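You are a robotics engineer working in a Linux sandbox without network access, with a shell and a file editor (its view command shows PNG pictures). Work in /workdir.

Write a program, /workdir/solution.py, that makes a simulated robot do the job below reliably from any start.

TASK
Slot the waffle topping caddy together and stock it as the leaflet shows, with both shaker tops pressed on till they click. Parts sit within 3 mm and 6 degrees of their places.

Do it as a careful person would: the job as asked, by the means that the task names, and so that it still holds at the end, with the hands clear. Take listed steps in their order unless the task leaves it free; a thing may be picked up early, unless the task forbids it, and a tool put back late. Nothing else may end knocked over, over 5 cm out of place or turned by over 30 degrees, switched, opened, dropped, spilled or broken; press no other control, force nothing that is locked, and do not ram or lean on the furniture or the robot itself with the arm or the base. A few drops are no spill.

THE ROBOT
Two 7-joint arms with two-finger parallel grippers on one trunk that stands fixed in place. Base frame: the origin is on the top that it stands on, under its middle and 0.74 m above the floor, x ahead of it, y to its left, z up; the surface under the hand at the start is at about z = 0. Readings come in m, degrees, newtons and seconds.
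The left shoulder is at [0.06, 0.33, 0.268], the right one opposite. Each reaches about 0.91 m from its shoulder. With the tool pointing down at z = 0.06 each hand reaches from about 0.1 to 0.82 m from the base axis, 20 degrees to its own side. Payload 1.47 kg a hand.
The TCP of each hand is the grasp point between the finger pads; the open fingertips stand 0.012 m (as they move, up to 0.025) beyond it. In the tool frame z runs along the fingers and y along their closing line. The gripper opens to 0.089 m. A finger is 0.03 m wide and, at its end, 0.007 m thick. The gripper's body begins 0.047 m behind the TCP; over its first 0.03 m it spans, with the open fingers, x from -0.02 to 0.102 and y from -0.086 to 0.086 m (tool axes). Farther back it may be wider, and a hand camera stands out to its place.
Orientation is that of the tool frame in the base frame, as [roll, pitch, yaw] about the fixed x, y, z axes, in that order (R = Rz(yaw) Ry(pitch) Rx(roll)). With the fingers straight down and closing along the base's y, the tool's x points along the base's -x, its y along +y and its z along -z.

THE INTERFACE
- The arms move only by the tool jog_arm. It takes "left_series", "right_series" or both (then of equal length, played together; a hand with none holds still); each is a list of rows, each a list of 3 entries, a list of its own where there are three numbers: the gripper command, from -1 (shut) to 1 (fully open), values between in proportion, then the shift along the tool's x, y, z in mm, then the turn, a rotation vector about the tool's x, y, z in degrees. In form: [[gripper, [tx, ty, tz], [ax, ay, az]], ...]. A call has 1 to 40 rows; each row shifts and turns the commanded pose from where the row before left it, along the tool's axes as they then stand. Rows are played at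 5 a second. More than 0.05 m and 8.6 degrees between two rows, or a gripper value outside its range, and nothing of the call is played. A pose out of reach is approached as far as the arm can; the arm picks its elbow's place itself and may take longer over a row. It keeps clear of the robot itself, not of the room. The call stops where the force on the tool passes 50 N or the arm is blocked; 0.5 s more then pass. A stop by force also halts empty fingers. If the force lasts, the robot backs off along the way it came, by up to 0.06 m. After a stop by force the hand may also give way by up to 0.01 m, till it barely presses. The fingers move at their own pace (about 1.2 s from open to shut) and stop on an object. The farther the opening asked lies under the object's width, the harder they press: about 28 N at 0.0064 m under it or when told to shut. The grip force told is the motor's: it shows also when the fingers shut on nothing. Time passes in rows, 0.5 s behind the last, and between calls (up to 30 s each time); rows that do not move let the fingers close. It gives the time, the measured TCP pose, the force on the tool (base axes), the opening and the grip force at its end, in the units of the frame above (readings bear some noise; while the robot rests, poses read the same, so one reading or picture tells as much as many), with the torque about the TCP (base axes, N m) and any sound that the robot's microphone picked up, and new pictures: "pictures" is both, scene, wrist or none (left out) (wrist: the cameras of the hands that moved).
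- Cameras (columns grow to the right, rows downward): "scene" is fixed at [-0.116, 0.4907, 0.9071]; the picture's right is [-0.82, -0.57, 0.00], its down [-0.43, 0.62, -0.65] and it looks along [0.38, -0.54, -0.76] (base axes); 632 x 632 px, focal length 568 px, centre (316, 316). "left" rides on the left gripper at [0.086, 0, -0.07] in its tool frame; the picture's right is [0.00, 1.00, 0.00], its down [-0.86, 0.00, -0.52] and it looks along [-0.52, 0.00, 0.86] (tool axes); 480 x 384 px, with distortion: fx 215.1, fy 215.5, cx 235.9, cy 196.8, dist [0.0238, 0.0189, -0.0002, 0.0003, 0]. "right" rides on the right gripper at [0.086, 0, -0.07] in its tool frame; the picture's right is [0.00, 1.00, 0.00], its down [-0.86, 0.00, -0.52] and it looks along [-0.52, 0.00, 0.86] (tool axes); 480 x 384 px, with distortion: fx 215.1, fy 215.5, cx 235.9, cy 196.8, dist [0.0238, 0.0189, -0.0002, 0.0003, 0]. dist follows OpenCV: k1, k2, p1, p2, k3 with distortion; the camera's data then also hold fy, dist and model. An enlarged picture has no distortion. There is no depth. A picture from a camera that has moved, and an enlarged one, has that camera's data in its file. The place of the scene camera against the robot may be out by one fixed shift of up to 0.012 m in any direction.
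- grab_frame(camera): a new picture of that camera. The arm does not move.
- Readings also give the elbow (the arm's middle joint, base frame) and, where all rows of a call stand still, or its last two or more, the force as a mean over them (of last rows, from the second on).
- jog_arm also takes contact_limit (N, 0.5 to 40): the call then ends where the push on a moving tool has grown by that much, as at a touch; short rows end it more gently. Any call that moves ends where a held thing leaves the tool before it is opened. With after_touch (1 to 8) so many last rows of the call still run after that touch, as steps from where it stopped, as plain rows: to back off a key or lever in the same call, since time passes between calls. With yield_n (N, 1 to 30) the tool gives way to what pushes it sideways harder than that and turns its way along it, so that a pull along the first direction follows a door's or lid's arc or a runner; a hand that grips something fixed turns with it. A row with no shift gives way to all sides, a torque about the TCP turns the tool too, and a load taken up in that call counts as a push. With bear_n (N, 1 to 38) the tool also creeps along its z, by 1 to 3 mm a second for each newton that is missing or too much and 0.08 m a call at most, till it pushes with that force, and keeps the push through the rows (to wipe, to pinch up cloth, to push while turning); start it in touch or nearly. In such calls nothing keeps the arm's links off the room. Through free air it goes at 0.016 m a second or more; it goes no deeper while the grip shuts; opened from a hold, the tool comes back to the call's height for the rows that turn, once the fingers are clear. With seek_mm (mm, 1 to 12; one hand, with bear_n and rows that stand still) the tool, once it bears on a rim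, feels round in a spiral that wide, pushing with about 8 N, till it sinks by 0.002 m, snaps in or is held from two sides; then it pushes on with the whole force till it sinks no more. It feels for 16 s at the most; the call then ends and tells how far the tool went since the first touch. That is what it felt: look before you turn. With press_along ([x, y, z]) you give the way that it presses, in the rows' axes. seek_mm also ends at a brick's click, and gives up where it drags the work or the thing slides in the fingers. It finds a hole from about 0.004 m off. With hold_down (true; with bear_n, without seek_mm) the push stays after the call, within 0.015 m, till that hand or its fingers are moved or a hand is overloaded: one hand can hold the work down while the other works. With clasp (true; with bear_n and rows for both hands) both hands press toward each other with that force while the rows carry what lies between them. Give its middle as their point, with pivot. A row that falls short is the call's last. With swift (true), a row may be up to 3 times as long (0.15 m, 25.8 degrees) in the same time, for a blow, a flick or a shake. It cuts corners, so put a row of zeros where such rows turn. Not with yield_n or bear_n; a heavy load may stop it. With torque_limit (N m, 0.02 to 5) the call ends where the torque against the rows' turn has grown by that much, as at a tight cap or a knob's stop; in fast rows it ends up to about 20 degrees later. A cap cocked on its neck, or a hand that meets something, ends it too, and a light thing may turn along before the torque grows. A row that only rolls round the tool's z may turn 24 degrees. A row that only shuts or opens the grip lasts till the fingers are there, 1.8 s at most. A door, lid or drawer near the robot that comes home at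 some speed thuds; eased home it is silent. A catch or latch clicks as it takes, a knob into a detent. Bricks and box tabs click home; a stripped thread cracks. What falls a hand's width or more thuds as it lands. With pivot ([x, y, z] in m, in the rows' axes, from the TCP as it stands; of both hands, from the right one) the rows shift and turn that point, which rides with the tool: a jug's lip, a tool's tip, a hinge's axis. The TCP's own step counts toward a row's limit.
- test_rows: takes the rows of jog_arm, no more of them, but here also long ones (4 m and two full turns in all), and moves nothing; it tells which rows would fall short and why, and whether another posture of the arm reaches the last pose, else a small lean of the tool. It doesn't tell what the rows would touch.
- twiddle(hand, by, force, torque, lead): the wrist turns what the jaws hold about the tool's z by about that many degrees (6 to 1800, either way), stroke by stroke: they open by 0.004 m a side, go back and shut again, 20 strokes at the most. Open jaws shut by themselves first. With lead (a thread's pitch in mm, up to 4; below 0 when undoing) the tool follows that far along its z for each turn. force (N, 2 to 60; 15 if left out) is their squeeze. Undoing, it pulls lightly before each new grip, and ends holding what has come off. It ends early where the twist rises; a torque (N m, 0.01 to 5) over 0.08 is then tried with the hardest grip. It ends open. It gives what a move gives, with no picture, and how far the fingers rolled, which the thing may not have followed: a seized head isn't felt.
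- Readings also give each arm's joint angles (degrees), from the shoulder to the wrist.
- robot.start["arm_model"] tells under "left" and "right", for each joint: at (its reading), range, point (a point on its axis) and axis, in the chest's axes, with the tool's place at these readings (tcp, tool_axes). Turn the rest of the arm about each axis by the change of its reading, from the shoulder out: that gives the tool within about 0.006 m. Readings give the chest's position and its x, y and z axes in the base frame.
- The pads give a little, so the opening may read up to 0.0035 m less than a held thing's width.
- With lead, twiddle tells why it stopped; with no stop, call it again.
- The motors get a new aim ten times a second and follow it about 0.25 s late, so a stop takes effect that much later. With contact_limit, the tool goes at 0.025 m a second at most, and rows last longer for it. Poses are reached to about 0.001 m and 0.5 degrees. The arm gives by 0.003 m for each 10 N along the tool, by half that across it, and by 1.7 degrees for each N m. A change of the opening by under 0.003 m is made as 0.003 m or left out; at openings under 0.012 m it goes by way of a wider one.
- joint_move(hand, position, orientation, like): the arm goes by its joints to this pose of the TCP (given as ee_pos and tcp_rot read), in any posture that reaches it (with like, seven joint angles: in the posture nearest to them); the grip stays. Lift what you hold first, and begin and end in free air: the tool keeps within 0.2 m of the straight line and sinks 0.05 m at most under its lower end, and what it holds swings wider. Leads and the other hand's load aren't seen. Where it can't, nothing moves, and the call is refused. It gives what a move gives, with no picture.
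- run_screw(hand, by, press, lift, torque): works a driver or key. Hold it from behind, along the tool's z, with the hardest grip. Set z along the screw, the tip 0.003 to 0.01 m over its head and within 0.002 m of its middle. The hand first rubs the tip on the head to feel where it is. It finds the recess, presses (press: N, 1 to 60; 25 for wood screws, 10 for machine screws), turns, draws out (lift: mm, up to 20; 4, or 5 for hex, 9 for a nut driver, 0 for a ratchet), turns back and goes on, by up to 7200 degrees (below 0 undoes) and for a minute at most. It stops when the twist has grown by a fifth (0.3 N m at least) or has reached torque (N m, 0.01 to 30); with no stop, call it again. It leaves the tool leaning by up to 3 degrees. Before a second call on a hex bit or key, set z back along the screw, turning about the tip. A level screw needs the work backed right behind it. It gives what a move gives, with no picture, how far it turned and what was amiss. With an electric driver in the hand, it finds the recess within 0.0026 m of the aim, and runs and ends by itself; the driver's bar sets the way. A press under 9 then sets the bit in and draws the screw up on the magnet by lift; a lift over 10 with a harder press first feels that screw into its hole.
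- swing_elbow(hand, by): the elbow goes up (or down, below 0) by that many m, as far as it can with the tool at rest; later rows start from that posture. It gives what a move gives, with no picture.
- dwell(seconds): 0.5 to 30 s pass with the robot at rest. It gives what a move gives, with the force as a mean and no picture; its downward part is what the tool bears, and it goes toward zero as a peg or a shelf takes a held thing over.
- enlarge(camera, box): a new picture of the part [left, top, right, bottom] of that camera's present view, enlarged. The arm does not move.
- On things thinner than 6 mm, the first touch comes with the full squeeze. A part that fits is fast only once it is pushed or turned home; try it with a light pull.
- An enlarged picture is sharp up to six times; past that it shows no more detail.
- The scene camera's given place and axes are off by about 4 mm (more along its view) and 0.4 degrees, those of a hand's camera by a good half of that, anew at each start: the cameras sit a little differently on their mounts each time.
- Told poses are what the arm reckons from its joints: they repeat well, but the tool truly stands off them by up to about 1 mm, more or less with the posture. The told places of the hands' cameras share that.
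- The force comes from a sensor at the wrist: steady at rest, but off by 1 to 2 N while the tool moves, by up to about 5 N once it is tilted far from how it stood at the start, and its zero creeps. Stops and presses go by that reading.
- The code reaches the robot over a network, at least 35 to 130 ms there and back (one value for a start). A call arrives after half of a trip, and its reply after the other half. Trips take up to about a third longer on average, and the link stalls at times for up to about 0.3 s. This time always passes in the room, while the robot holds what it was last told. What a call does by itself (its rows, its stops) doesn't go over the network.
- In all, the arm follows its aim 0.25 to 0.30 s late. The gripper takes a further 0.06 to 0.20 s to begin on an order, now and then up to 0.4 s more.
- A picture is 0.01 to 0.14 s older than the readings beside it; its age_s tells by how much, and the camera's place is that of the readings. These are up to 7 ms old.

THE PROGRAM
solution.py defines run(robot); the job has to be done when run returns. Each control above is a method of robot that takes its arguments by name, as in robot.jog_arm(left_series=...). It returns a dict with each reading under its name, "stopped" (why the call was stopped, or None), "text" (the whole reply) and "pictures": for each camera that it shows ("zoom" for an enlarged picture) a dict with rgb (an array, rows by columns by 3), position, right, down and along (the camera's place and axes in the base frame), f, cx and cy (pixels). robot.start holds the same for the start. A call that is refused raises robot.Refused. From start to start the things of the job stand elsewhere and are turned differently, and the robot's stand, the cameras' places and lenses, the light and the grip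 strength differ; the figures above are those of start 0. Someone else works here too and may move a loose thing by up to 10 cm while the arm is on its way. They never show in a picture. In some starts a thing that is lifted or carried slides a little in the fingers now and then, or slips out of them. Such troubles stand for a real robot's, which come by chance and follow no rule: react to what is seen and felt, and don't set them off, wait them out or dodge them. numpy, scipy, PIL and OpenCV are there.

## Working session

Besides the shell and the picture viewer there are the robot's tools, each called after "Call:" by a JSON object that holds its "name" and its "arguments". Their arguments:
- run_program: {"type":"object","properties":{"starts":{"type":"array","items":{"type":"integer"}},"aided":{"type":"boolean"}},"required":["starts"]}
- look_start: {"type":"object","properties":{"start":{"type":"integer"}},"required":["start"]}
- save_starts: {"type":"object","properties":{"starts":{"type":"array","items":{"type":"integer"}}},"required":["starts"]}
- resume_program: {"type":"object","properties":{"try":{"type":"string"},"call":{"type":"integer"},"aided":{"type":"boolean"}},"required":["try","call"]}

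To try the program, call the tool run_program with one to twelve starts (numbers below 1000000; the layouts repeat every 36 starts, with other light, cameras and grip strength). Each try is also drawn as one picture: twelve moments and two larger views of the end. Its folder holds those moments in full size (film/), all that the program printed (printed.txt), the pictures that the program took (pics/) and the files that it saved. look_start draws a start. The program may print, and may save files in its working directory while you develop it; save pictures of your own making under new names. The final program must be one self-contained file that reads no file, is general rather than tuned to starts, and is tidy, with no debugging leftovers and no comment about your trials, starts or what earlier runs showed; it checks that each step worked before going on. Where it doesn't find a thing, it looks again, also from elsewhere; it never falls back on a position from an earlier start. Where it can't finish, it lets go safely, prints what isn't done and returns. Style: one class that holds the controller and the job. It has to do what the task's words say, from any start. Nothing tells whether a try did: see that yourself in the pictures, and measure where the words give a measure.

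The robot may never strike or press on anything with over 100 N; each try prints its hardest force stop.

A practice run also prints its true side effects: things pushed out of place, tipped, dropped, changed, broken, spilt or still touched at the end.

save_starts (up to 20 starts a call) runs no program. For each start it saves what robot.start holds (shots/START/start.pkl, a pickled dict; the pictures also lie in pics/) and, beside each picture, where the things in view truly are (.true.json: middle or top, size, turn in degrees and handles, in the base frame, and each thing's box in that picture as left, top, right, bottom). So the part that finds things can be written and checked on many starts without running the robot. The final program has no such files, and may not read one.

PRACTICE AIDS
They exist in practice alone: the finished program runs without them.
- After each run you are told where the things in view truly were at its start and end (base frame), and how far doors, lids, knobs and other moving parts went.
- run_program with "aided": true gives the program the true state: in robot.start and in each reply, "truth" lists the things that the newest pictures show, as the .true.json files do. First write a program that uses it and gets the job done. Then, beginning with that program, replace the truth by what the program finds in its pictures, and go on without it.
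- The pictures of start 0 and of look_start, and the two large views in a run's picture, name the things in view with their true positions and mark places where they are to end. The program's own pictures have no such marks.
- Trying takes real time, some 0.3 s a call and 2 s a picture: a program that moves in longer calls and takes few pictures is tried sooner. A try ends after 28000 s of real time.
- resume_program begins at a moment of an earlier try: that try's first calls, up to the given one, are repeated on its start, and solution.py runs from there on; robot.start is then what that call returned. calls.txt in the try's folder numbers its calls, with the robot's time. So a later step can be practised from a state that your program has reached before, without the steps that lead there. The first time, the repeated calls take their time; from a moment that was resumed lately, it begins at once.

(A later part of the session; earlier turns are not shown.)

```bash
cd /workdir && cat src/50_job.py | head -420
```

```text
    # ---------------------------------------------------------------- handling

    @staticmethod
    def hover_height(thing):
        """How far over its grip the hand stands to look at a thing."""
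        return height_of(thing.kind) - GRIPS[thing.kind][2] + 25

    @staticmethod
    def sight_pose(thing, goal):
        """Where a part is held while its seat is measured."""
        return shifted(goal @ frame(10 * (thing.name in STOCK)), z={"top": 75, "sign": 40}.get(thing.kind, ENTRY[thing.kind] + 12))

    def crowded_by_board(self, thing):
        """The way from the handle board to a divider that stands so close that the knuckles don't fit between."""
        board = self.things["board"]
        if thing.kind == "divider" and not (board.placed or fallen(board.pose) or fallen(thing.pose)):
            offset = carried(inverse(thing.pose), board.pose[:3, 3])
            if abs(offset[1]) < 75 and abs(offset[0]) < 100:
                return -np.sign(offset[1]) * thing.pose[:3, 1]
        return None

    def approach(self, thing, option):
        """The tool's poses for taking a thing: where it looks, the way near, the way down to the grip and the way out."""
        pick, away = thing.pose @ frame(yaw=option.spin) @ option.grasp, self.crowded_by_board(thing)
        if fallen(thing.pose):
            look = pick @ frame(z=-self.hover_height(thing))
            return SimpleNamespace(look=look, near=[look @ frame(z=15)], down=[pick], out=[look])
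        look = shifted(pick, z=self.hover_height(thing))
        if away is None:
            return SimpleNamespace(look=look, near=[shifted(look, z=-15)], down=[pick], out=[shifted(pick, z=12 + 2 * thing.pose[2, 3])])

        # Next to the handle board the tool comes tilted away from it, so that a knuckle passes the handle's bar.
        def tilted(angle, about):
            return frame(*about) @ turn(*np.cross((0, 0, 1), away) * angle) @ frame(*-about) @ pick

        steep, held = tilted(12, carried(pick, (0, 0, tip_reach(6))) + (0, 0, 8)), tilted(4, thing.pose[:3, 3])
        drawn = held @ frame(z=-20)
        return SimpleNamespace(look=shifted(look, z=70), near=[shifted(steep, *away * side + (0, 0, up)) for side, up in ((12, 80), (12, 22), (0, 21))],
                               down=[shifted(steep, z=5), held], out=[drawn, shifted(drawn, *away * 14 + (0, 0, 12)), shifted(pick, *away * 24 + (0, 0, 45))])

    def choose(self, thing, goals, hands):
        """Brings the hand that can best take a thing to one of its goals over the thing, and returns how it will do so."""
        options = self.options(thing, goals, hands)
        for hand in dict.fromkeys(option.hand for option in options):
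            own, failures = [option for option in options if option.hand == hand], []
            self.use(hand)
            self.overlook(hand, thing.pose, np.clip(self.polar(hand, self.approach(thing, own[0]).look)[2], -120, 120))
            for option in own:
                if (option.spin, option.index) in failures or len(failures) > 60:
                    continue
                self.opening[hand], poses = option.opening, self.approach(thing, option)
                there = self.way_to(hand, poses.look)
                taking = [*there, *poses.near, *poses.down, *poses.out]
                over = self.sight_pose(thing, option.goal) @ option.grasp
                onward = self.route(hand, taking[-1], over, self.loaded_points(thing.kind, option.grasp, option.width), self.prisms((thing.name,)))
                if self.reaches(hand, [*taking, *onward, option.goal @ option.grasp]):
                    self.set_fingers(hand, option.opening)
                    self.go(hand, there)
                    return option
                failures.append(None if self.reaches(hand, taking) else (option.spin, option.index))
        return None

    def confirm(self, hand, thing, play):
        """Makes sure that a thing still stands within some play of where it was last seen."""
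        before = thing.pose
        thing.lost = not self.locate(hand, thing)
        if thing.lost or apart(thing.pose, before) > play:
            raise RuntimeError(f"the {thing.name} has moved")

    def grip(self, thing, option):
        """Shuts the fingers on a thing, coming from the place to look at it."""
        hand = option.hand
        self.confirm(hand, thing, 8)
        self.wait(1.5)
        self.confirm(hand, thing, 2.5)
        thing.tried.append((hand, option.index))
        poses = self.approach(thing, option)
        self.go(hand, [*poses.near[:-1], shifted(poses.near[-1], z=4)], 15)
        self.settle(hand, poses.near[-1], np.array([0, 0, tip_reach(option.opening)]), min((option.opening - option.width) / 8, 0.8))
        self.move(hand, poses.down, 2 if fallen(thing.pose) else 5, contact_limit=5)
        if norm(self.tool(hand)[:3, 3] - poses.down[-1][:3, 3]) > (2 if self.reading["stopped"] else 3):
            self.move(hand, poses.near[::-1], 8)
            thing.lost = fallen(thing.pose)
            raise RuntimeError(f"the {hand} hand can't get to the {thing.name}")
        self.set_fingers(hand, 0)
        if abs(self.gap(hand) - option.width + 1) > 3.2:
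            thing.lost = True
            raise RuntimeError(f"the {hand} hand missed the {thing.name}")
        x, _, z = (inverse(self.tool(hand)) @ thing.pose - inverse(option.grasp))[:3, 3]
        thing.pose = self.tool(hand) @ frame(x, 0, z) @ inverse(option.grasp)
        thing.placed, thing.held, self.load[hand] = False, option, thing
        # A squeezed thing looks displaced; by how much is seen while it still stands.
        seen = self.see_load(hand) if thing.kind in ROUND else None
        thing.distortion = np.eye(4) if seen is None else inverse(thing.pose) @ seen
        return poses.out

    def take(self, thing, goals, hands):
        """Picks a thing up so that it can be set at one of its goals, and returns how; None if no arm can do both."""
        option = self.choose(thing, goals, hands)
        if option:
            self.go(option.hand, self.grip(thing, option), 7)
        return option

    def release(self, hand):
        """Opens a hand a little and takes it off its load, backwards first if one finger is under the load."""
        thing, self.load[hand] = self.load[hand], None
        if thing.kind == "top" and fallen(thing.pose):
            # Drawn backwards on its edge, a top turns in the fingers until it will tip onto its rim.
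            self.move(hand, [shifted(self.aim[hand], *-12 * self.aim[hand][:2, 2], -5)], 1, contact_limit=14)
        self.set_fingers(hand, min(thing.held.width + (5.5 if thing.kind in ROUND else 9), thing.held.opening))
        back = self.aim[hand] @ frame(z=-25 * (abs(self.aim[hand][2, 1]) > 0.5))
        self.go(hand, [back, shifted(back, z=self.hover_height(thing))], 8)

    def set_down(self, hand, spots):
        """Puts what a hand holds on the table, at the first of some spots that it can reach."""
        thing = self.load[hand]
        grasp = inverse(thing.pose) @ self.tool(hand)
        for spot in spots:
            way = self.way_to(hand, shifted(spot, z=14) @ grasp)
            room = self.clearance(carried(spot @ grasp, self.hand_points(thing.held.opening)), self.prisms((thing.name,)))
            if (room > 3 or len(spots) == 1) and self.reaches(hand, way + [spot @ grasp]):
                self.carry(hand, way[-1])
                self.lower(hand, 45, 1, 4)
                thing.pose, thing.lost = spot, fallen(spot)
                return self.release(hand)
        raise RuntimeError(f"there is no room to set the {thing.name} down")

    def let_go(self):
        """Empties the hand that is in use, gently, and takes it up."""
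        hand = self.hand
        thing = self.load[hand]
        if thing:
            grasp = inverse(thing.pose) @ self.tool(hand)
            with suppress(RuntimeError):
                spots = [spot for spot in self.free_spots(thing) if np.isfinite(self.strain(hand, spot @ grasp)) and apart(spot, thing.pose) > 15]
                self.set_down(hand, sorted(spots, key=lambda spot: self.strain(hand, spot @ grasp) + apart(spot, thing.pose) / 30))
        if self.load[hand]:
            with suppress(RuntimeError):
                self.lower(hand, 300, 5, 4)
            thing.lost, self.load[hand] = True, None
        if self.opening[hand] == 0:
            self.set_fingers(hand, self.gap(hand) + 8)
        self.move(hand, [at_height(self.aim[hand], max(self.aim[hand][2, 3], 200))], 10)

    # --------------------------------------------------------------------- job

    def seats(self, thing):
        """What a part goes into, and the poses in the frame of that in which the part is in its place."""
        if thing.name in DIVIDERS:
            return self.things["base"], [frame(GROOVE_X * DIVIDERS[thing.name], 0, FLOOR, yaw) for yaw in (90, -90)]
        if thing.name in STOCK:
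            _, _, column, row = STOCK[thing.name]
            return self.things["base"], [frame(column * CELL_X, row * CELL_Y, FLOOR, 90 * row)]
        if thing.name in TOPS:
            return self.things[TOPS[thing.name]], [frame(z=TOP_SEAT, yaw=yaw) for yaw in (0, 30, -30)]
        if thing.name == "sign":
            return self.things["board"], [frame(z=SIGN_SEAT, yaw=yaw) for yaw in (0, 180)]
        return self.things["base"], [frame(z=FLOOR, yaw=yaw) for yaw in (0, 180)]

    def sight(self, hand, thing, anchor, seat):
        """Holds a part over its seat and measures both; returns the seat's pose and how the part is held."""
        base = self.things["base"]
        for _ in range(3):
            grasp = inverse(thing.pose) @ self.tool(hand)
            self.carry(hand, self.sight_pose(thing, anchor.pose @ seat) @ grasp)
            grasp, before = self.measure_grasp(hand), base.pose
            if not self.locate(hand, base, 5, 2):
                base.lost = True
                self.search(base)
            elif apart(base.pose, before) < 4 and anchor is base:
                return base.pose @ seat, grasp
            elif apart(base.pose, before) < 4:
                play = (3, 3, 0, 0, 0, 0) if anchor.kind in ROUND else (0, 1.5, 0, 1, 0, 1)
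                pose, quality = self.refine([self.look_at(hand, anchor)], anchor, play, anchor.pose)
                return (pose if quality >= GOOD_FIT[anchor.kind] else anchor.pose) @ seat, grasp
        raise RuntimeError("the base doesn't stay in its place")

    def insert(self, hand, thing, anchor, seat):
        """Lowers a held part into its seat, feeling for the way in with light taps."""
        entry = ENTRY[thing.kind]
        for x, y in TAPS[:6 * len(thing.tried)]:
            goal, grasp = self.sight(hand, thing, anchor, seat)

            def height():
                return (self.tool(hand) @ inverse(grasp))[2, 3] - goal[2, 3]

            self.settle(hand, shifted(goal @ frame(x, y), z=entry + 4) @ grasp, inverse(grasp)[:3, 3])
            if self.lower(hand, 12 if thing.kind == "board" else 8.5, 1, 3):
                if height() < 12 or self.lower(hand, height() - 5, 3, 8):
                    if thing.name in STOCK:
                        drift = (self.tool(hand) @ inverse(grasp) - goal)[:2, 3]
                        self.move(hand, [shifted(self.aim[hand], *-drift, -1)], 1, contact_limit=5)
                    self.lower(hand, height() + 4, 1, 5)
                if height() < 3.5:
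                    return
            self.lift(hand, entry + 8 - height(), 5)
        raise RuntimeError(f"the {thing.name} doesn't go in")

    def press(self, top):
        """Presses a shaker top with the shut fingertips, harder and harder until it clicks."""
        hand = self.hand
        self.set_fingers(hand, 0)
        poses = [frame(*top.pose[:2, 3], FLOOR + TOP_SEAT + height_of("top") + tip_reach(0), yaw) @ pointing_down(0) for yaw in range(0, 360, 15)]
        poses.sort(key=lambda pose: self.strain(hand, pose) + norm(rotation_vector(inverse(pose) @ self.aim[hand])) / 100)
        ways = (self.way_to(hand, shifted(pose, z=10)) for pose in poses[:8])
        way = next((way for way in ways if self.reaches(hand, way + [shifted(way[-1], z=-20)])), None)
        if way is None:
            raise RuntimeError(f"the {top.name} is out of reach for pressing")
        self.go(hand, way)
        self.lower(hand, 16, 1.5, 4)
        clicked = False
        for force in (10, 16, 22, 28, 33, 38):
            self.move(hand, [self.aim[hand]] * 5, bear_n=force)
            clicked = any("snap" in line or "click" in line for line in self.reading["text"].split("\n") if line.startswith("heard"))
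            if clicked:
                break
        self.aim[hand] = self.tool(hand)
        self.lift(hand, 50)
        if not clicked:
            raise RuntimeError(f"the {top.name} didn't click")

    def free(self, thing):
        """Stands a part that has fallen or is hard to get at where there is room round it."""
        if thing.kind == "divider" and abs(thing.pose[2, 3] - REST_FLOOR) < 1 and not fallen(thing.pose):
            return self.slide_rest(thing)
        option = self.take(thing, self.free_spots(thing), HANDS)
        if option:
            self.set_down(option.hand, [option.goal])
        elif fallen(thing.pose) and not self.in_caddy(frame(*middle_of(thing.kind, thing.pose))):
            self.drag(thing)

    def way_clear(self, thing):
        """The shift over the table that gives a fallen thing and the hand on it the most room without its pushing anything."""
        prisms, body = self.prisms((thing.name,)), carried(thing.pose, self.edges(thing.kind)[::2, 0])
        picks = [(levelled(thing.kind, thing.pose) @ frame(yaw=spin) @ grasp, opening) for grasp, _, opening in self.grasps(thing) for spin in (0, 180)]
        hands = [carried(pick, self.hand_points(opening)) for pick, opening in picks if not lies_low(pick)]

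        def room(shift):
            if min(self.clearance(body + shift * part / 12, prisms) for part in range(13)) < min(self.clearance(body, prisms), 3) - 1:
                return -np.inf
            for_hand = max((min(self.clearance(points + shift, prisms), self.column_room(points + shift).min()) for points in hands), default=0)
            return min(for_hand, self.separation(body + shift, prisms)[0].min() + 5, self.table_room(body + shift).min() - 20) - norm(shift) / 20

        return max((frame(yaw=yaw)[:3, 0] * length for yaw in range(0, 360, 15) for length in (0, 20, 40, 60, 90)), key=room)

    def drag(self, thing):
        """Draws a fallen part away from what hems it in, with the fingertips pressed on its back."""
        shift, back = self.way_clear(thing), carried(thing.pose, self.body_points(thing.kind))[:, 2].max()
        over = frame(*middle_of(thing.kind, thing.pose)[:2], back + tip_reach(DRAG_GAP) - 3, bearing(thing.pose[:, 2]))
        poses = [over @ frame(yaw=yaw) @ pointing_down(0) for yaw in (0, 180) if shift.any()]
        for hand, pose in sorted(product(HANDS, poses), key=lambda choice: self.strain(*choice)):
            swept = np.vstack([carried(pose, self.hand_points(DRAG_GAP)) + shift * part / 4 for part in range(5)])
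            if self.strain(hand, pose) > 20 or self.clearance(swept, self.prisms((thing.name,))) < 1:
                continue
            self.use(hand)
            self.overlook(hand, thing.pose, np.clip(self.polar(hand, pose)[2], -120, 120))
            self.set_fingers(hand, DRAG_GAP)
            way = self.way_to(hand, shifted(pose, z=11))
            if self.reaches(hand, [*way, pose, shifted(pose, *shift)]):
                self.go(hand, way)
                thing.pose, thing.lost = shifted(thing.pose, *shift), True
                self.lower(hand, back + 6, 2, 3)
                self.move(hand, [shifted(self.aim[hand], *shift)], 3, bear_n=5)
                self.aim[hand] = self.tool(hand)
                return self.lift(hand, 40, 5)

    def slide_rest(self, divider):
        """Draws the rest a little away from the robot by the handle board that stands in it."""
        board = self.things["board"]
        away = min((divider.pose[:2, 3] - axis for axis, _ in self.columns()), key=norm)
        shift = frame(*away / norm(away) * self.rest_play)
        option = self.rest_play and self.choose(board, [shift @ board.pose @ frame(yaw=yaw) for yaw in (0, 180)], self.calibrated)
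        if option:
            self.grip(board, option)
            self.rest_play = 0
            for thing in (self.things[name] for name in ("rest", *DIVIDERS)):
                thing.pose = thing.pose if thing.placed else shift @ thing.pose
            self.go(option.hand, [shift @ self.aim[option.hand]], 2)
            self.release(option.hand)

    def make_room(self):
        """Frees the parts that would be hard to get at when their turn comes, with the caddy grown up beside them."""
        parts = [self.things[name] for name in STEPS]
        poses, hemmed_in = [thing.pose for thing in parts], []
        for thing in parts:
            anchor, seats = self.seats(thing)
            options = self.options(thing, [anchor.pose @ seat for seat in seats], self.calibrated)
            if not options or options[0].cost > 18:
                hemmed_in.append(thing)
            thing.pose = anchor.pose @ seats[0]
        for thing, pose in zip(parts, poses):
            thing.pose = pose
        for thing in hemmed_in:
            self.attempt(thing, self.free)

    def bring(self, thing):
        """Takes a part from where it stands and puts it in its place."""
        anchor, seats = self.seats(thing)
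        option = not fallen(thing.pose) and self.take(thing, [anchor.pose @ seat for seat in seats], self.calibrated)
        if not option:
            self.free(thing)
            raise RuntimeError(f"the {thing.name} couldn't be brought to its place in one go")
        seat = inverse(anchor.pose) @ option.goal
        self.insert(option.hand, thing, anchor, seat)
        thing.pose, thing.placed = anchor.pose @ seat, True
        self.release(option.hand)

    def peer_down(self, hand, thing):
        """Takes a hand's camera straight over a part of the caddy, if it gets there."""
        for twist in (0, 45, -45, 90, -90):
            pose = frame(yaw=bearing(self.aim[hand][:, 0]) + twist) @ pointing_down(-15)
            pose = shifted(pose, *at_height(thing.pose, 305)[:3, 3] - (pose @ self.mount[hand])[:3, 3])
            way = self.way_to(hand, pose)
            if self.column_room(carried(pose, self.envelope(hand))).min() > 10 and self.reaches(hand, way):
                return self.go(hand, way)

    def check(self, thing):
        """Makes sure by sight that a part sits in its place."""
        base = self.things["base"]
        seat = inverse(base.pose) @ thing.pose
        loose = thing.name in (*STOCK, "sign")
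        tolerance = min(1.9 + 0.2 * len(thing.tried), 2.6) if loose else 4
        for again in (False, True):
            if again:
                self.peer_down(self.hand, thing)
            self.locate(self.hand, base, 4, 1.5)
            thing.pose = base.pose @ seat
            seen = self.locate(self.hand, thing, 1 if thing.colour == "wood" else 5, 2)
            if seen and apart(thing.pose, base.pose @ seat) < tolerance:
                thing.pose = base.pose @ seat
                return
        thing.placed, thing.lost = False, not seen
        raise RuntimeError(f"the {thing.name} isn't in its place")

    def fit(self, thing):
        """Does one step of the leaflet."""
        if not thing.placed:
            self.bring(thing)
        self.check(thing)
        if thing.name in TOPS:
            self.press(thing)

    def attempt(self, thing, action):
        """Does something with a part, and tries again where it goes wrong."""
        for _ in range(10):
            try:
                if thing.lost:
                    self.recover(thing)
                return action(thing)
            except RuntimeError as trouble:
                print(f"Trying again, as {trouble}.")
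                self.let_go()
        raise RuntimeError(f"all attempts with the {thing.name} failed")

    def work(self):
        """Does the job, or as much of it as can be done."""
        remaining = list(STEPS)
        try:
            self.take_stock()
            self.make_room()
            for name in STEPS:
                self.attempt(self.things[name], self.fit)
                if name in TOPS:
                    del self.things[name]
                    self.things[TOPS[name]].kind = "capped"
                    self.attempt(self.things[TOPS[name]], self.fit)
                remaining.remove(name)
        except (RuntimeError, self.robot.Refused) as trouble:
            print(f"Stopped, as {trouble}. Not done: {', '.join(remaining)}.")
        for hand in HANDS:
            self.park(hand)


def run(robot):
    CaddyJob(robot).work()
```

```bash
cd /workdir && cat src/30_see.py
```

```text
    # ------------------------------------------------------------------ seeing

    @staticmethod
    def camera_pose(picture):
        pose = frame(*1000 * np.array(picture["position"]))
        pose[:3, :3] = Rotation.from_matrix(np.array([picture[axis] for axis in ("right", "down", "along")]).T).as_matrix()
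        return pose

    def look(self, hand, points=None):
        """An undistorted picture from a hand's camera, enlarged as far as keeps the given points in it."""
        lens = self.robot.start["pictures"][hand]
        size = np.array(lens["rgb"].shape[1::-1])
        low, high = np.zeros(2), size
        if points is not None:
            seen = carried(inverse(self.tool(hand) @ self.mount[hand]), points)
            pixels = np.clip(lens["f"] * seen[:, :2] / np.maximum(seen[:, 2:], 1) + (lens["cx"], lens["cy"]), 0, size)
            half = size / 2 * np.clip(np.max(np.ptp(pixels, axis=0) / size), 1 / 6, 1)
            middle = np.clip((pixels.min(0) + pixels.max(0)) / 2, half, size - half)
            low, high = middle - half, middle + half
        picture = self.robot.enlarge(camera=hand, box=[int(round(v)) for v in (*low, *high)])["pictures"]["zoom"]
        return self.view(hand, picture)

    def view(self, hand, picture):
        told = self.camera_pose(picture)
        return SimpleNamespace(hand=hand, rgb=np.asarray(picture["rgb"], np.float32), told=told, tool=told @ inverse(self.mount[hand]),
                               gap=self.gap(hand), f=picture["f"], centre=np.array([picture["cx"], picture["cy"]]) - 0.5)

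    def camera(self, view):
        return view.told @ self.mount_error[view.hand]

    @staticmethod
    def pixels(view, seen):
        """Where points of the camera's frame lie in a view."""
        return view.f * seen[..., :2] / np.maximum(seen[..., 2:], 1) + view.centre

    @staticmethod
    def sample(image, pixels):
        pixels = pixels.astype(np.float32)
        return cv2.remap(image, pixels[..., 0], pixels[..., 1], cv2.INTER_LINEAR, borderMode=cv2.BORDER_REPLICATE)

    def likeness(self, hand, rgb, colour, faint=False):
        """How well pixels match a colour, or a faint shade of it, from 0 to 1; colours are taken against the table's."""
        logs = np.log(rgb + 4) - self.table_colour[hand]
        light, chroma = logs[..., 1], logs[..., ::2] - logs[..., 1:2]
        saturation = norm(chroma, axis=-1)
        if colour == "table":
            return ramp(saturation, 0.11, 0.06) * ramp(light, -0.8, -0.55) * ramp(light, 0.36, 0.24)
        if colour == "white":
            return ramp(norm(chroma - (0.035, -0.055), axis=-1), 0.11, 0.07) * ramp(light, 0.1, 0.32)
        if colour == "cream":
            return ramp(norm(chroma - (0.04, -0.08), axis=-1), 0.07, 0.04) * ramp(light, -0.1, 0.15)
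        hue, tolerance, least, most = COLOURS[colour]
        if faint:
            tolerance, least = 1.3 * tolerance, 0.17
        off = np.abs(wrapped(np.degrees(np.arctan2(chroma[..., 1], chroma[..., 0])) - hue))
        return ramp(off, 1.3 * tolerance, 0.8 * tolerance) * ramp(saturation, 0.7 * least, 1.1 * least) * ramp(saturation, 1.1 * most, 0.9 * most)

    @staticmethod
    @lru_cache
    def edges(kind):
        """Points along the edges of a thing, each with its direction and the normals of the two faces that meet there."""
        if kind in PLATES:
            thickness, half = PLATES[kind]
            outline = [(-x, z) for x, z in half] + half[::-1]
            rings = np.array([[(x, y, z) for x, z in outline] for y in (-thickness / 2, thickness / 2)], float)
        else:
            angles = np.radians(np.arange(0, 360, 8))
            rings = np.array([np.c_[r * np.cos(angles), r * np.sin(angles), 0 * angles + z] for r, z in PROFILES[kind]])
        following = np.roll(rings, -1, axis=1)
        cap = np.broadcast_to(rings[-1].mean(0) - rings[0].mean(0), rings[:1].shape)
        faces = np.concatenate([-cap, np.cross(following - rings, np.roll(rings, -1, axis=0) - rings)[:-1], cap])
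        faces /= norm(faces, axis=-1, keepdims=True)
        sides = faces[1:-1]
        lines = np.concatenate([np.stack([following, rings, faces[:-1], faces[1:]], 2).reshape(-1, 4, 3),
                                np.stack([rings[:-1], rings[1:], np.roll(sides, 1, axis=1), sides], 2).reshape(-1, 4, 3)])
        if kind == "base":
            corners = np.array([(x * INNER_X, y * INNER_Y, RIM) for x, y in ((1, 1), (-1, 1), (-1, -1), (1, -1))])
            inner = [(b, a, (0, 0, 1), np.cross((0, 0, 1), b - a) / norm(b - a)) for a, b in zip(corners, np.roll(corners, -1, 0))]
            lines = np.concatenate([lines, inner])
        found = []
        for start, end, one, other in lines:
            length = norm(end - start)
            count = max(int(length / (1.2 if length < 20 and kind in PLATES else 3)), 1) * bool(start[0] or end[0])
            found += [(start + (end - start) * (i + 0.5) / count, (end - start) / length, one, other) for i in range(count)]
        return np.array(found)

    @staticmethod
    @lru_cache
    def section(kind):
        """A map, four cells to the mm, of the half outline of a thing."""
        half = PLATES[kind][1] if kind in PLATES else PROFILES[kind]
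        corners = np.rint(4 * (np.array([(0, half[0][1]), *half, (0, half[-1][1])]) + (0, 1))).astype(np.int32)
        return cv2.erode(cv2.fillPoly(np.zeros((560, 560), np.uint8), [corners], 1), np.ones((3, 3))) > 0

    def within(self, kind, points):
        """Which points of a thing's own frame lie inside it."""
        x, y, z = np.moveaxis(points, -1, 0)
        cells = np.clip(np.rint(4 * np.array([z + 1, np.abs(x) if kind in PLATES else np.hypot(x, y)])), 0, 559).astype(int)
        return self.section(kind)[tuple(cells)] & (kind in ROUND or np.abs(y) < PLATES[kind][0] / 2 - 0.3)

    def hidden(self, view, thing, pose, points):
        """Which points of a thing are hidden in a view by the gripper, by other things or by the thing itself."""
        eye = carried(inverse(pose), self.camera(view)[:3, 3])
        rays = points[:, None] + np.linspace(0.1, 1, 30)[:, None] ** 2 * (eye - points)[:, None]
        x, y, z = np.moveaxis(carried(inverse(view.tool) @ pose, rays), -1, 0)
        outward = np.abs(y) - view.gap / 2
        ends = tip_reach(view.gap) + 3 - 36 * (outward > 15) - 0.6 * np.maximum(outward - 15, 0)
        covered = (np.abs(x) < 18) & (outward > -1.5) & (z < ends) | (x < 40) & (z < -42)
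        covered |= (carried(pose, rays)[..., 2] < height_of("rest")) & (thing.colour == "wood" and not fallen(pose))
        prisms = self.prisms((thing.name, "rest"), near=(carried(pose, (0, 0, 0)), 350))
        beside, above = self.separation(carried(pose, rays).reshape(-1, 3), prisms)
        covered |= (np.maximum(beside, above) < -0.5).any(1).reshape(x.shape)
        return (covered | self.within(thing.kind, rays) & (thing.kind != "base")).any(1)

    def measure(self, view, thing, pose, reach):
        """Finds the edges of the picture that lie within reach of a thing's edges, square to them."""
        camera = self.camera(view)
        points, along, one, other = self.edges(thing.kind).transpose(1, 0, 2)
        sight = carried(inverse(pose), camera[:3, 3]) - points
        front = np.stack([np.sum(sight * one, 1), np.sum(sight * other, 1)]) > 0
        bend = np.sum(one * other, 1, keepdims=True)
        inner = (thing.kind == "base") & np.all(np.abs(points[:, :2]) < (99, 63), 1)
        outline = (front[0] != front[1]) | inner
        crease = front.all(0) & (bend[:, 0] < 0.9) & (thing.kind != "base")
        to_camera = inverse(camera) @ pose
        at = self.pixels(view, carried(to_camera, points))
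        keep = (outline | crease) & (np.sum(np.cross(one, other) * along, 1) > 0)
        keep &= np.all((at > 4) & (at < np.array(view.rgb.shape[1::-1]) - 5), 1)
        keep[keep] = ~self.hidden(view, thing, pose, points[keep])
        if keep.sum() < 8:
            return None
        inward = np.where(front[0, :, None], bend * one - other, bend * other - one)[keep]
        points, at, outline = points[keep], at[keep], outline[keep]
        tangent = self.pixels(view, carried(to_camera, points + along[keep])) - at
        length = norm(tangent, axis=1, keepdims=True)
        tangent /= length + 1e-9
        normal = tangent[:, ::-1] * (1, -1)
        normal *= -np.sign(np.sum(normal * (self.pixels(view, carried(to_camera, points + inward)) - at), 1, keepdims=True))
        scale = view.f / np.median(carried(to_camera, points)[:, 2])
        steps = np.arange(-int(reach * scale) - 6, int(reach * scale) + 7)
        smooth = cv2.GaussianBlur(view.rgb ** 2, (0, 0), 0.7)
        line = at[:, None] + steps[:, None] * normal[:, None]
        linear = np.mean([self.sample(smooth, line + side * tangent[:, None]) for side in (-2, -1, 0, 1, 2)], 0)
        profile = np.sqrt(linear)
        slope = norm(np.roll(linear, -1, 1) - np.roll(linear, 1, 1), axis=2)
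        before, after = np.roll(slope, 1, 1), np.roll(slope, -1, 1)
        contrast = 75 * slope / ((profile.mean(2) + 5) * (profile.mean(2) + 50))
        strength = contrast ** 2 / (contrast ** 2 + 60) * (slope >= before) * (slope > after)
        strength[:, :3] = strength[:, -3:] = 0
        if thing.colour in COLOURS:
            glare, light = ramp(profile[..., 0], 244, 252), np.log(profile.mean(2) + 4)
            like = np.maximum(self.likeness(view.hand, profile, thing.colour, faint=True), glare * (thing.colour == "wood"))
            darker = ramp(np.roll(light, 3, 1) - np.roll(light, -3, 1), 0.05, 0.3)
            gate = np.roll(like, 2, 1) * np.where(outline[:, None], np.maximum(1 - np.roll(like, -3, 1), darker), 0.7)
            strength *= np.maximum(gate, 0.6 * (thing.kind in ROUND))
        offset = steps + np.clip((after - before) / (2 * (2 * slope - before - after) + 1e-6), -0.5, 0.5)
        return SimpleNamespace(view=view, points=points, at=at, normal=normal, scale=scale, steps=steps, offset=offset,
                               strength=strength, weight=ramp(length[:, 0] / scale, 0, 0.6))

    def match(self, views, thing, placing, spread, search=True):
        """Fits a thing's edges to views.

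        placing(values) gives the thing's pose and the error of the camera's mount; spread tells how far each
        value may be from zero. Returns the values and the share of the edges that was found.
        """
        spread, values, quality = np.array(spread, float), np.zeros(len(spread)), 0.0

        def moved(m, trial):
            pose, error = placing(trial)
            return np.sum((self.pixels(m.view, carried(inverse(m.view.told @ error) @ pose, m.points)) - m.at) * m.normal, 1)

        for window in ((None, 1.5, 0.7, 0.4) if search else (3.0, 3.0, 1.5, 0.7, 0.4)):
            reach = 2 * spread.max() if window is None else 3 * window
            measured = [m for m in (self.measure(view, thing, placing(values)[0], reach) for view in views) if m]
            if not measured:
                return values, 0.0
            rates = [np.stack([moved(m, values + step) - moved(m, values) for step in np.eye(len(values)) / 10], 1) * 10 for m in measured]
            if window is None:
                values = self.best_on_grid(measured, rates, spread)
                continue
            change = np.zeros(len(values))
            for _ in range(5):
                normal, pull, found = np.diag(3 / spread ** 2), -3 * (values / spread ** 2), []
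                for m, rate in zip(measured, rates):
                    sigma = max(window * m.scale, 0.9)
                    miss = m.offset - (moved(m, values) + rate @ change)[:, None]
                    support = m.strength * np.exp(-(miss / sigma) ** 2 / 2)
                    best = np.arange(len(miss)), support.argmax(1)
                    weight = m.weight * support[best] / sigma ** 2
                    normal += rate.T @ (rate * weight[:, None])
                    pull += rate.T @ (weight * (miss[best] + rate @ change))
                    found.append(np.c_[support[best] * m.weight, m.weight])
                change = np.linalg.solve(normal, pull)
            values = values + change
            quality = np.divide(*np.vstack(found).sum(0))
        return values, quality

    @staticmethod
    def best_on_grid(measured, rates, spread):
        """The values within their spread at which the most edges are met."""
        travel = np.sqrt(np.mean(np.vstack([rate / m.scale for m, rate in zip(measured, rates)]) ** 2, 0))
        axes = [np.linspace(-s, s, 2 * min(int(s * t / 0.7) + 1, 10) + 1) for s, t in zip(spread, travel)]
        grid = np.stack(np.meshgrid(*axes), -1).reshape(-1, len(spread))
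        score = np.zeros(len(grid))
        for m, rate in zip(measured, rates):
            width = 2 * int(0.7 * m.scale) + 1
            near = cv2.GaussianBlur(cv2.dilate(m.strength, np.ones((1, width))), (2 * width + 1, 1), 0) * m.weight[:, None]
            index = np.clip(np.rint(grid @ rate.T).astype(int) - m.steps[0], 0, len(m.steps) - 1)
            score += near[np.arange(len(near)), index].sum(1)
        return grid[np.argmax(score * (1 - 0.03 * np.sum((grid / spread) ** 2, 1)))]

    def match_holes(self, view, thing, placing, spread):
        """Fits the ring of holes in a shaker top to a view, as match does with edges."""
        spread = np.array(spread, float)

        def on_face(values, pixels):
            camera = inverse(placing(values)[0] @ frame(z=height_of(thing.kind))) @ self.camera(view)
            rays = np.c_[(pixels - view.centre) / view.f, np.ones(len(pixels))] @ camera[:3, :3].T
            return camera[:2, 3] - rays[:, :2] * camera[2, 3] / rays[:, 2:]

        size = view.f / norm(carried(placing(0 * spread)[0], (0, 0, height_of(thing.kind))) - view.told[:3, 3])
        light = np.log(view.rgb.mean(2) + 4)
        spots = cv2.GaussianBlur(light, (0, 0), 1.4 * size) - cv2.GaussianBlur(light, (0, 0), 0.5 * size)
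        rows, columns = np.nonzero((spots > 0.05) & (spots == cv2.dilate(spots, np.ones((2 * int(1.2 * size) + 1,) * 2))))
        dy, dx = np.gradient(spots)
        bends = np.c_[np.gradient(dx, axis=1)[rows, columns], np.gradient(dy, axis=0)[rows, columns]]
        pixels = np.c_[columns, rows] - np.clip(np.c_[dx[rows, columns], dy[rows, columns]] / np.minimum(bends, -1e-6), -1, 1)
        pixels = pixels[(bends.max(1) < 0.2 * bends.min(1)) & (norm(on_face(0 * spread, pixels), axis=1) < 2 * spread.max() + 12)]
        if len(pixels) < 7:
            return 0 * spread, 0.0
        places = on_face(0 * spread, pixels)
        middles = box_points(*[(-2 * spread.max(), 2 * spread.max())] * 2, (0, 0), 0.5)[::2, :2]
        misses = np.abs(norm(places - middles[:, None], axis=2) - HOLE_RING)
        ring = pixels[misses[np.exp(-misses ** 2).sum(1).argmax()] < 1.3]
        if len(ring) < 7:
            return 0 * spread, 0.0

        def residuals(values):
            holes = on_face(values, ring) @ (1, 1j)
            phase = np.mean(np.exp(12j * np.angle(holes)))
            return np.r_[np.abs(holes) - HOLE_RING, np.angle(np.exp(12j * np.angle(holes)) / phase) * HOLE_RING / 12, 0.05 * values / spread]

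        values = least_squares(lambda v: np.r_[residuals(v)[:len(ring)], 0.05 * v / spread], 0 * spread, loss="soft_l1", f_scale=0.2).x
        fit = least_squares(residuals, values, loss="cauchy", f_scale=0.15)
        count = np.sum(np.hypot(*fit.fun[:2 * len(ring)].reshape(2, -1)) < 0.5)
        return fit.x, count / 12 * (count >= 7)

    def refine(self, views, thing, spread, pivot):
        """A thing's pose from views and how well it fits; spread gives its play along and about the axes of a pivot."""
        free = np.flatnonzero(spread)

        def placing(values):
            return pivot @ nudge(values @ np.eye(6)[free]) @ inverse(pivot) @ thing.pose, self.mount_error[views[0].hand]

        if thing.kind in ("top", "capped") and len(views) == 1 and not fallen(thing.pose):
            values, quality = self.match_holes(views[0], thing, placing, np.array(spread)[free])
        else:
            values, quality = self.match(views, thing, placing, np.array(spread)[free], search=len(free) < 6)
        return placing(values)[0], quality

    def look_at(self, hand, thing, margin=12):
        """A picture that is filled by a thing and a margin round it."""
        length, width = np.max([(abs(x) + a + r, abs(y) + b + r) for x, y, a, b, r, _ in PRISMS[thing.kind]], 0) + margin
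        return self.look(hand, carried(thing.pose, box_points((-length, length), (-width, width), (0, height_of(thing.kind)), 999)))

    def locate(self, hand, thing, shift=10.0, spin=4.0):
        """Brings the pose of a thing that may have been shifted up to date, and tells whether the thing was there."""
        spread = (shift, shift, 7 * (hand not in self.calibrated), 0, 0, spin * (thing.kind not in ROUND or fallen(thing.pose)))
        pivot = frame(*middle_of(thing.kind, thing.pose), bearing(thing.pose[:, int(thing.kind in ROUND)]))
        pose, quality = self.refine([self.look_at(hand, thing, shift + 6)], thing, spread, pivot)
        if quality < GOOD_FIT[thing.kind] * (0.7 if fallen(pose) else 1):
            return False
        self.note(thing, at_height(pose, thing.pose[2, 3]))
        return True

    def see_load(self, hand):
        """The pose in which a hand's camera sees its load, which may have slid and tipped in the fingers, or None."""
        thing = self.load[hand]
        view, pivot = self.look_at(hand, thing), thing.pose @ frame(z=GRIPS[thing.kind][2])
        best, least = None, GOOD_FIT[thing.kind]
        for sag, slide, pitch, odds in ((0, 6, 2, 1), (0, 12, 12, 0.76), (16, 10, 20, 0.72)):
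            spread = (slide, 1, slide + 2, 0, pitch, 0.5 * (thing.kind not in ROUND))
            pose, quality = self.refine([view], posed(thing, shifted(thing.pose, z=-sag)), spread, pivot)
            if odds * quality >= least:
                best, least = pose, odds * quality
        return best

    def measure_grasp(self, hand):
        """How the hand holds its load just now: the tool's pose in the frame of the thing."""
        thing, pose = self.load[hand], self.see_load(hand)
        thing.pose = shifted(thing.pose, z=-20) if pose is None else pose @ inverse(thing.distortion)
        grasp = inverse(thing.pose) @ self.tool(hand)
        if pose is None or norm(rotation_vector(inverse(grasp) @ thing.held.grasp)) > 14:
            raise RuntimeError(f"the {thing.name} sits askew in the {hand} hand")
        return grasp

    def calibrate(self, hand):
        """Finds how a hand's camera truly sits, from views of the base from many sides and heights."""
        base = self.things["base"]
        azimuth, _, _ = self.polar(hand, base.pose)
        over = frame(*base.pose[:2, 3], 250, azimuth)
        poses = [over @ frame(yaw=twist) @ pointing_down(0) for twist in (-120, -60, 0, 60, 120)]
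        poses += [at_height(pose, 130) for pose in poses[::-1]]
        poses = [pose for pose in poses if self.strain(hand, pose) < 6
                 and self.clearance(carried(pose, self.hand_points(20)), self.prisms()) > 20]
        if len(poses) < 3:
            return
        self.use(hand)
        self.overlook(hand, base.pose)
        self.opening[hand], views = 20, []
        for pose in poses:
            way = self.way_to(hand, pose)
            if self.reaches(hand, way):
                self.go(hand, way)
                if not views and not self.locate(hand, base):
                    self.search(base)
                    return
                views.append(self.look_at(hand, base))

        def placing(values):
            return base.pose @ frame(*values[:2], 0, values[2]), self.mount_error[hand] @ nudge(values[3:])

        for _ in range(3 * (len(views) >= 3)):
            values, quality = self.match(views, base, placing, (5, 5, 2, 3, 3, 3, 0.3, 0.3, 0.3), search=False)
            base.pose, self.mount_error[hand] = placing(values)
        if len(views) >= 3 and quality >= GOOD_FIT["base"]:
            self.calibrated.append(hand)
        else:
            self.mount_error[hand] = np.eye(4)
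```

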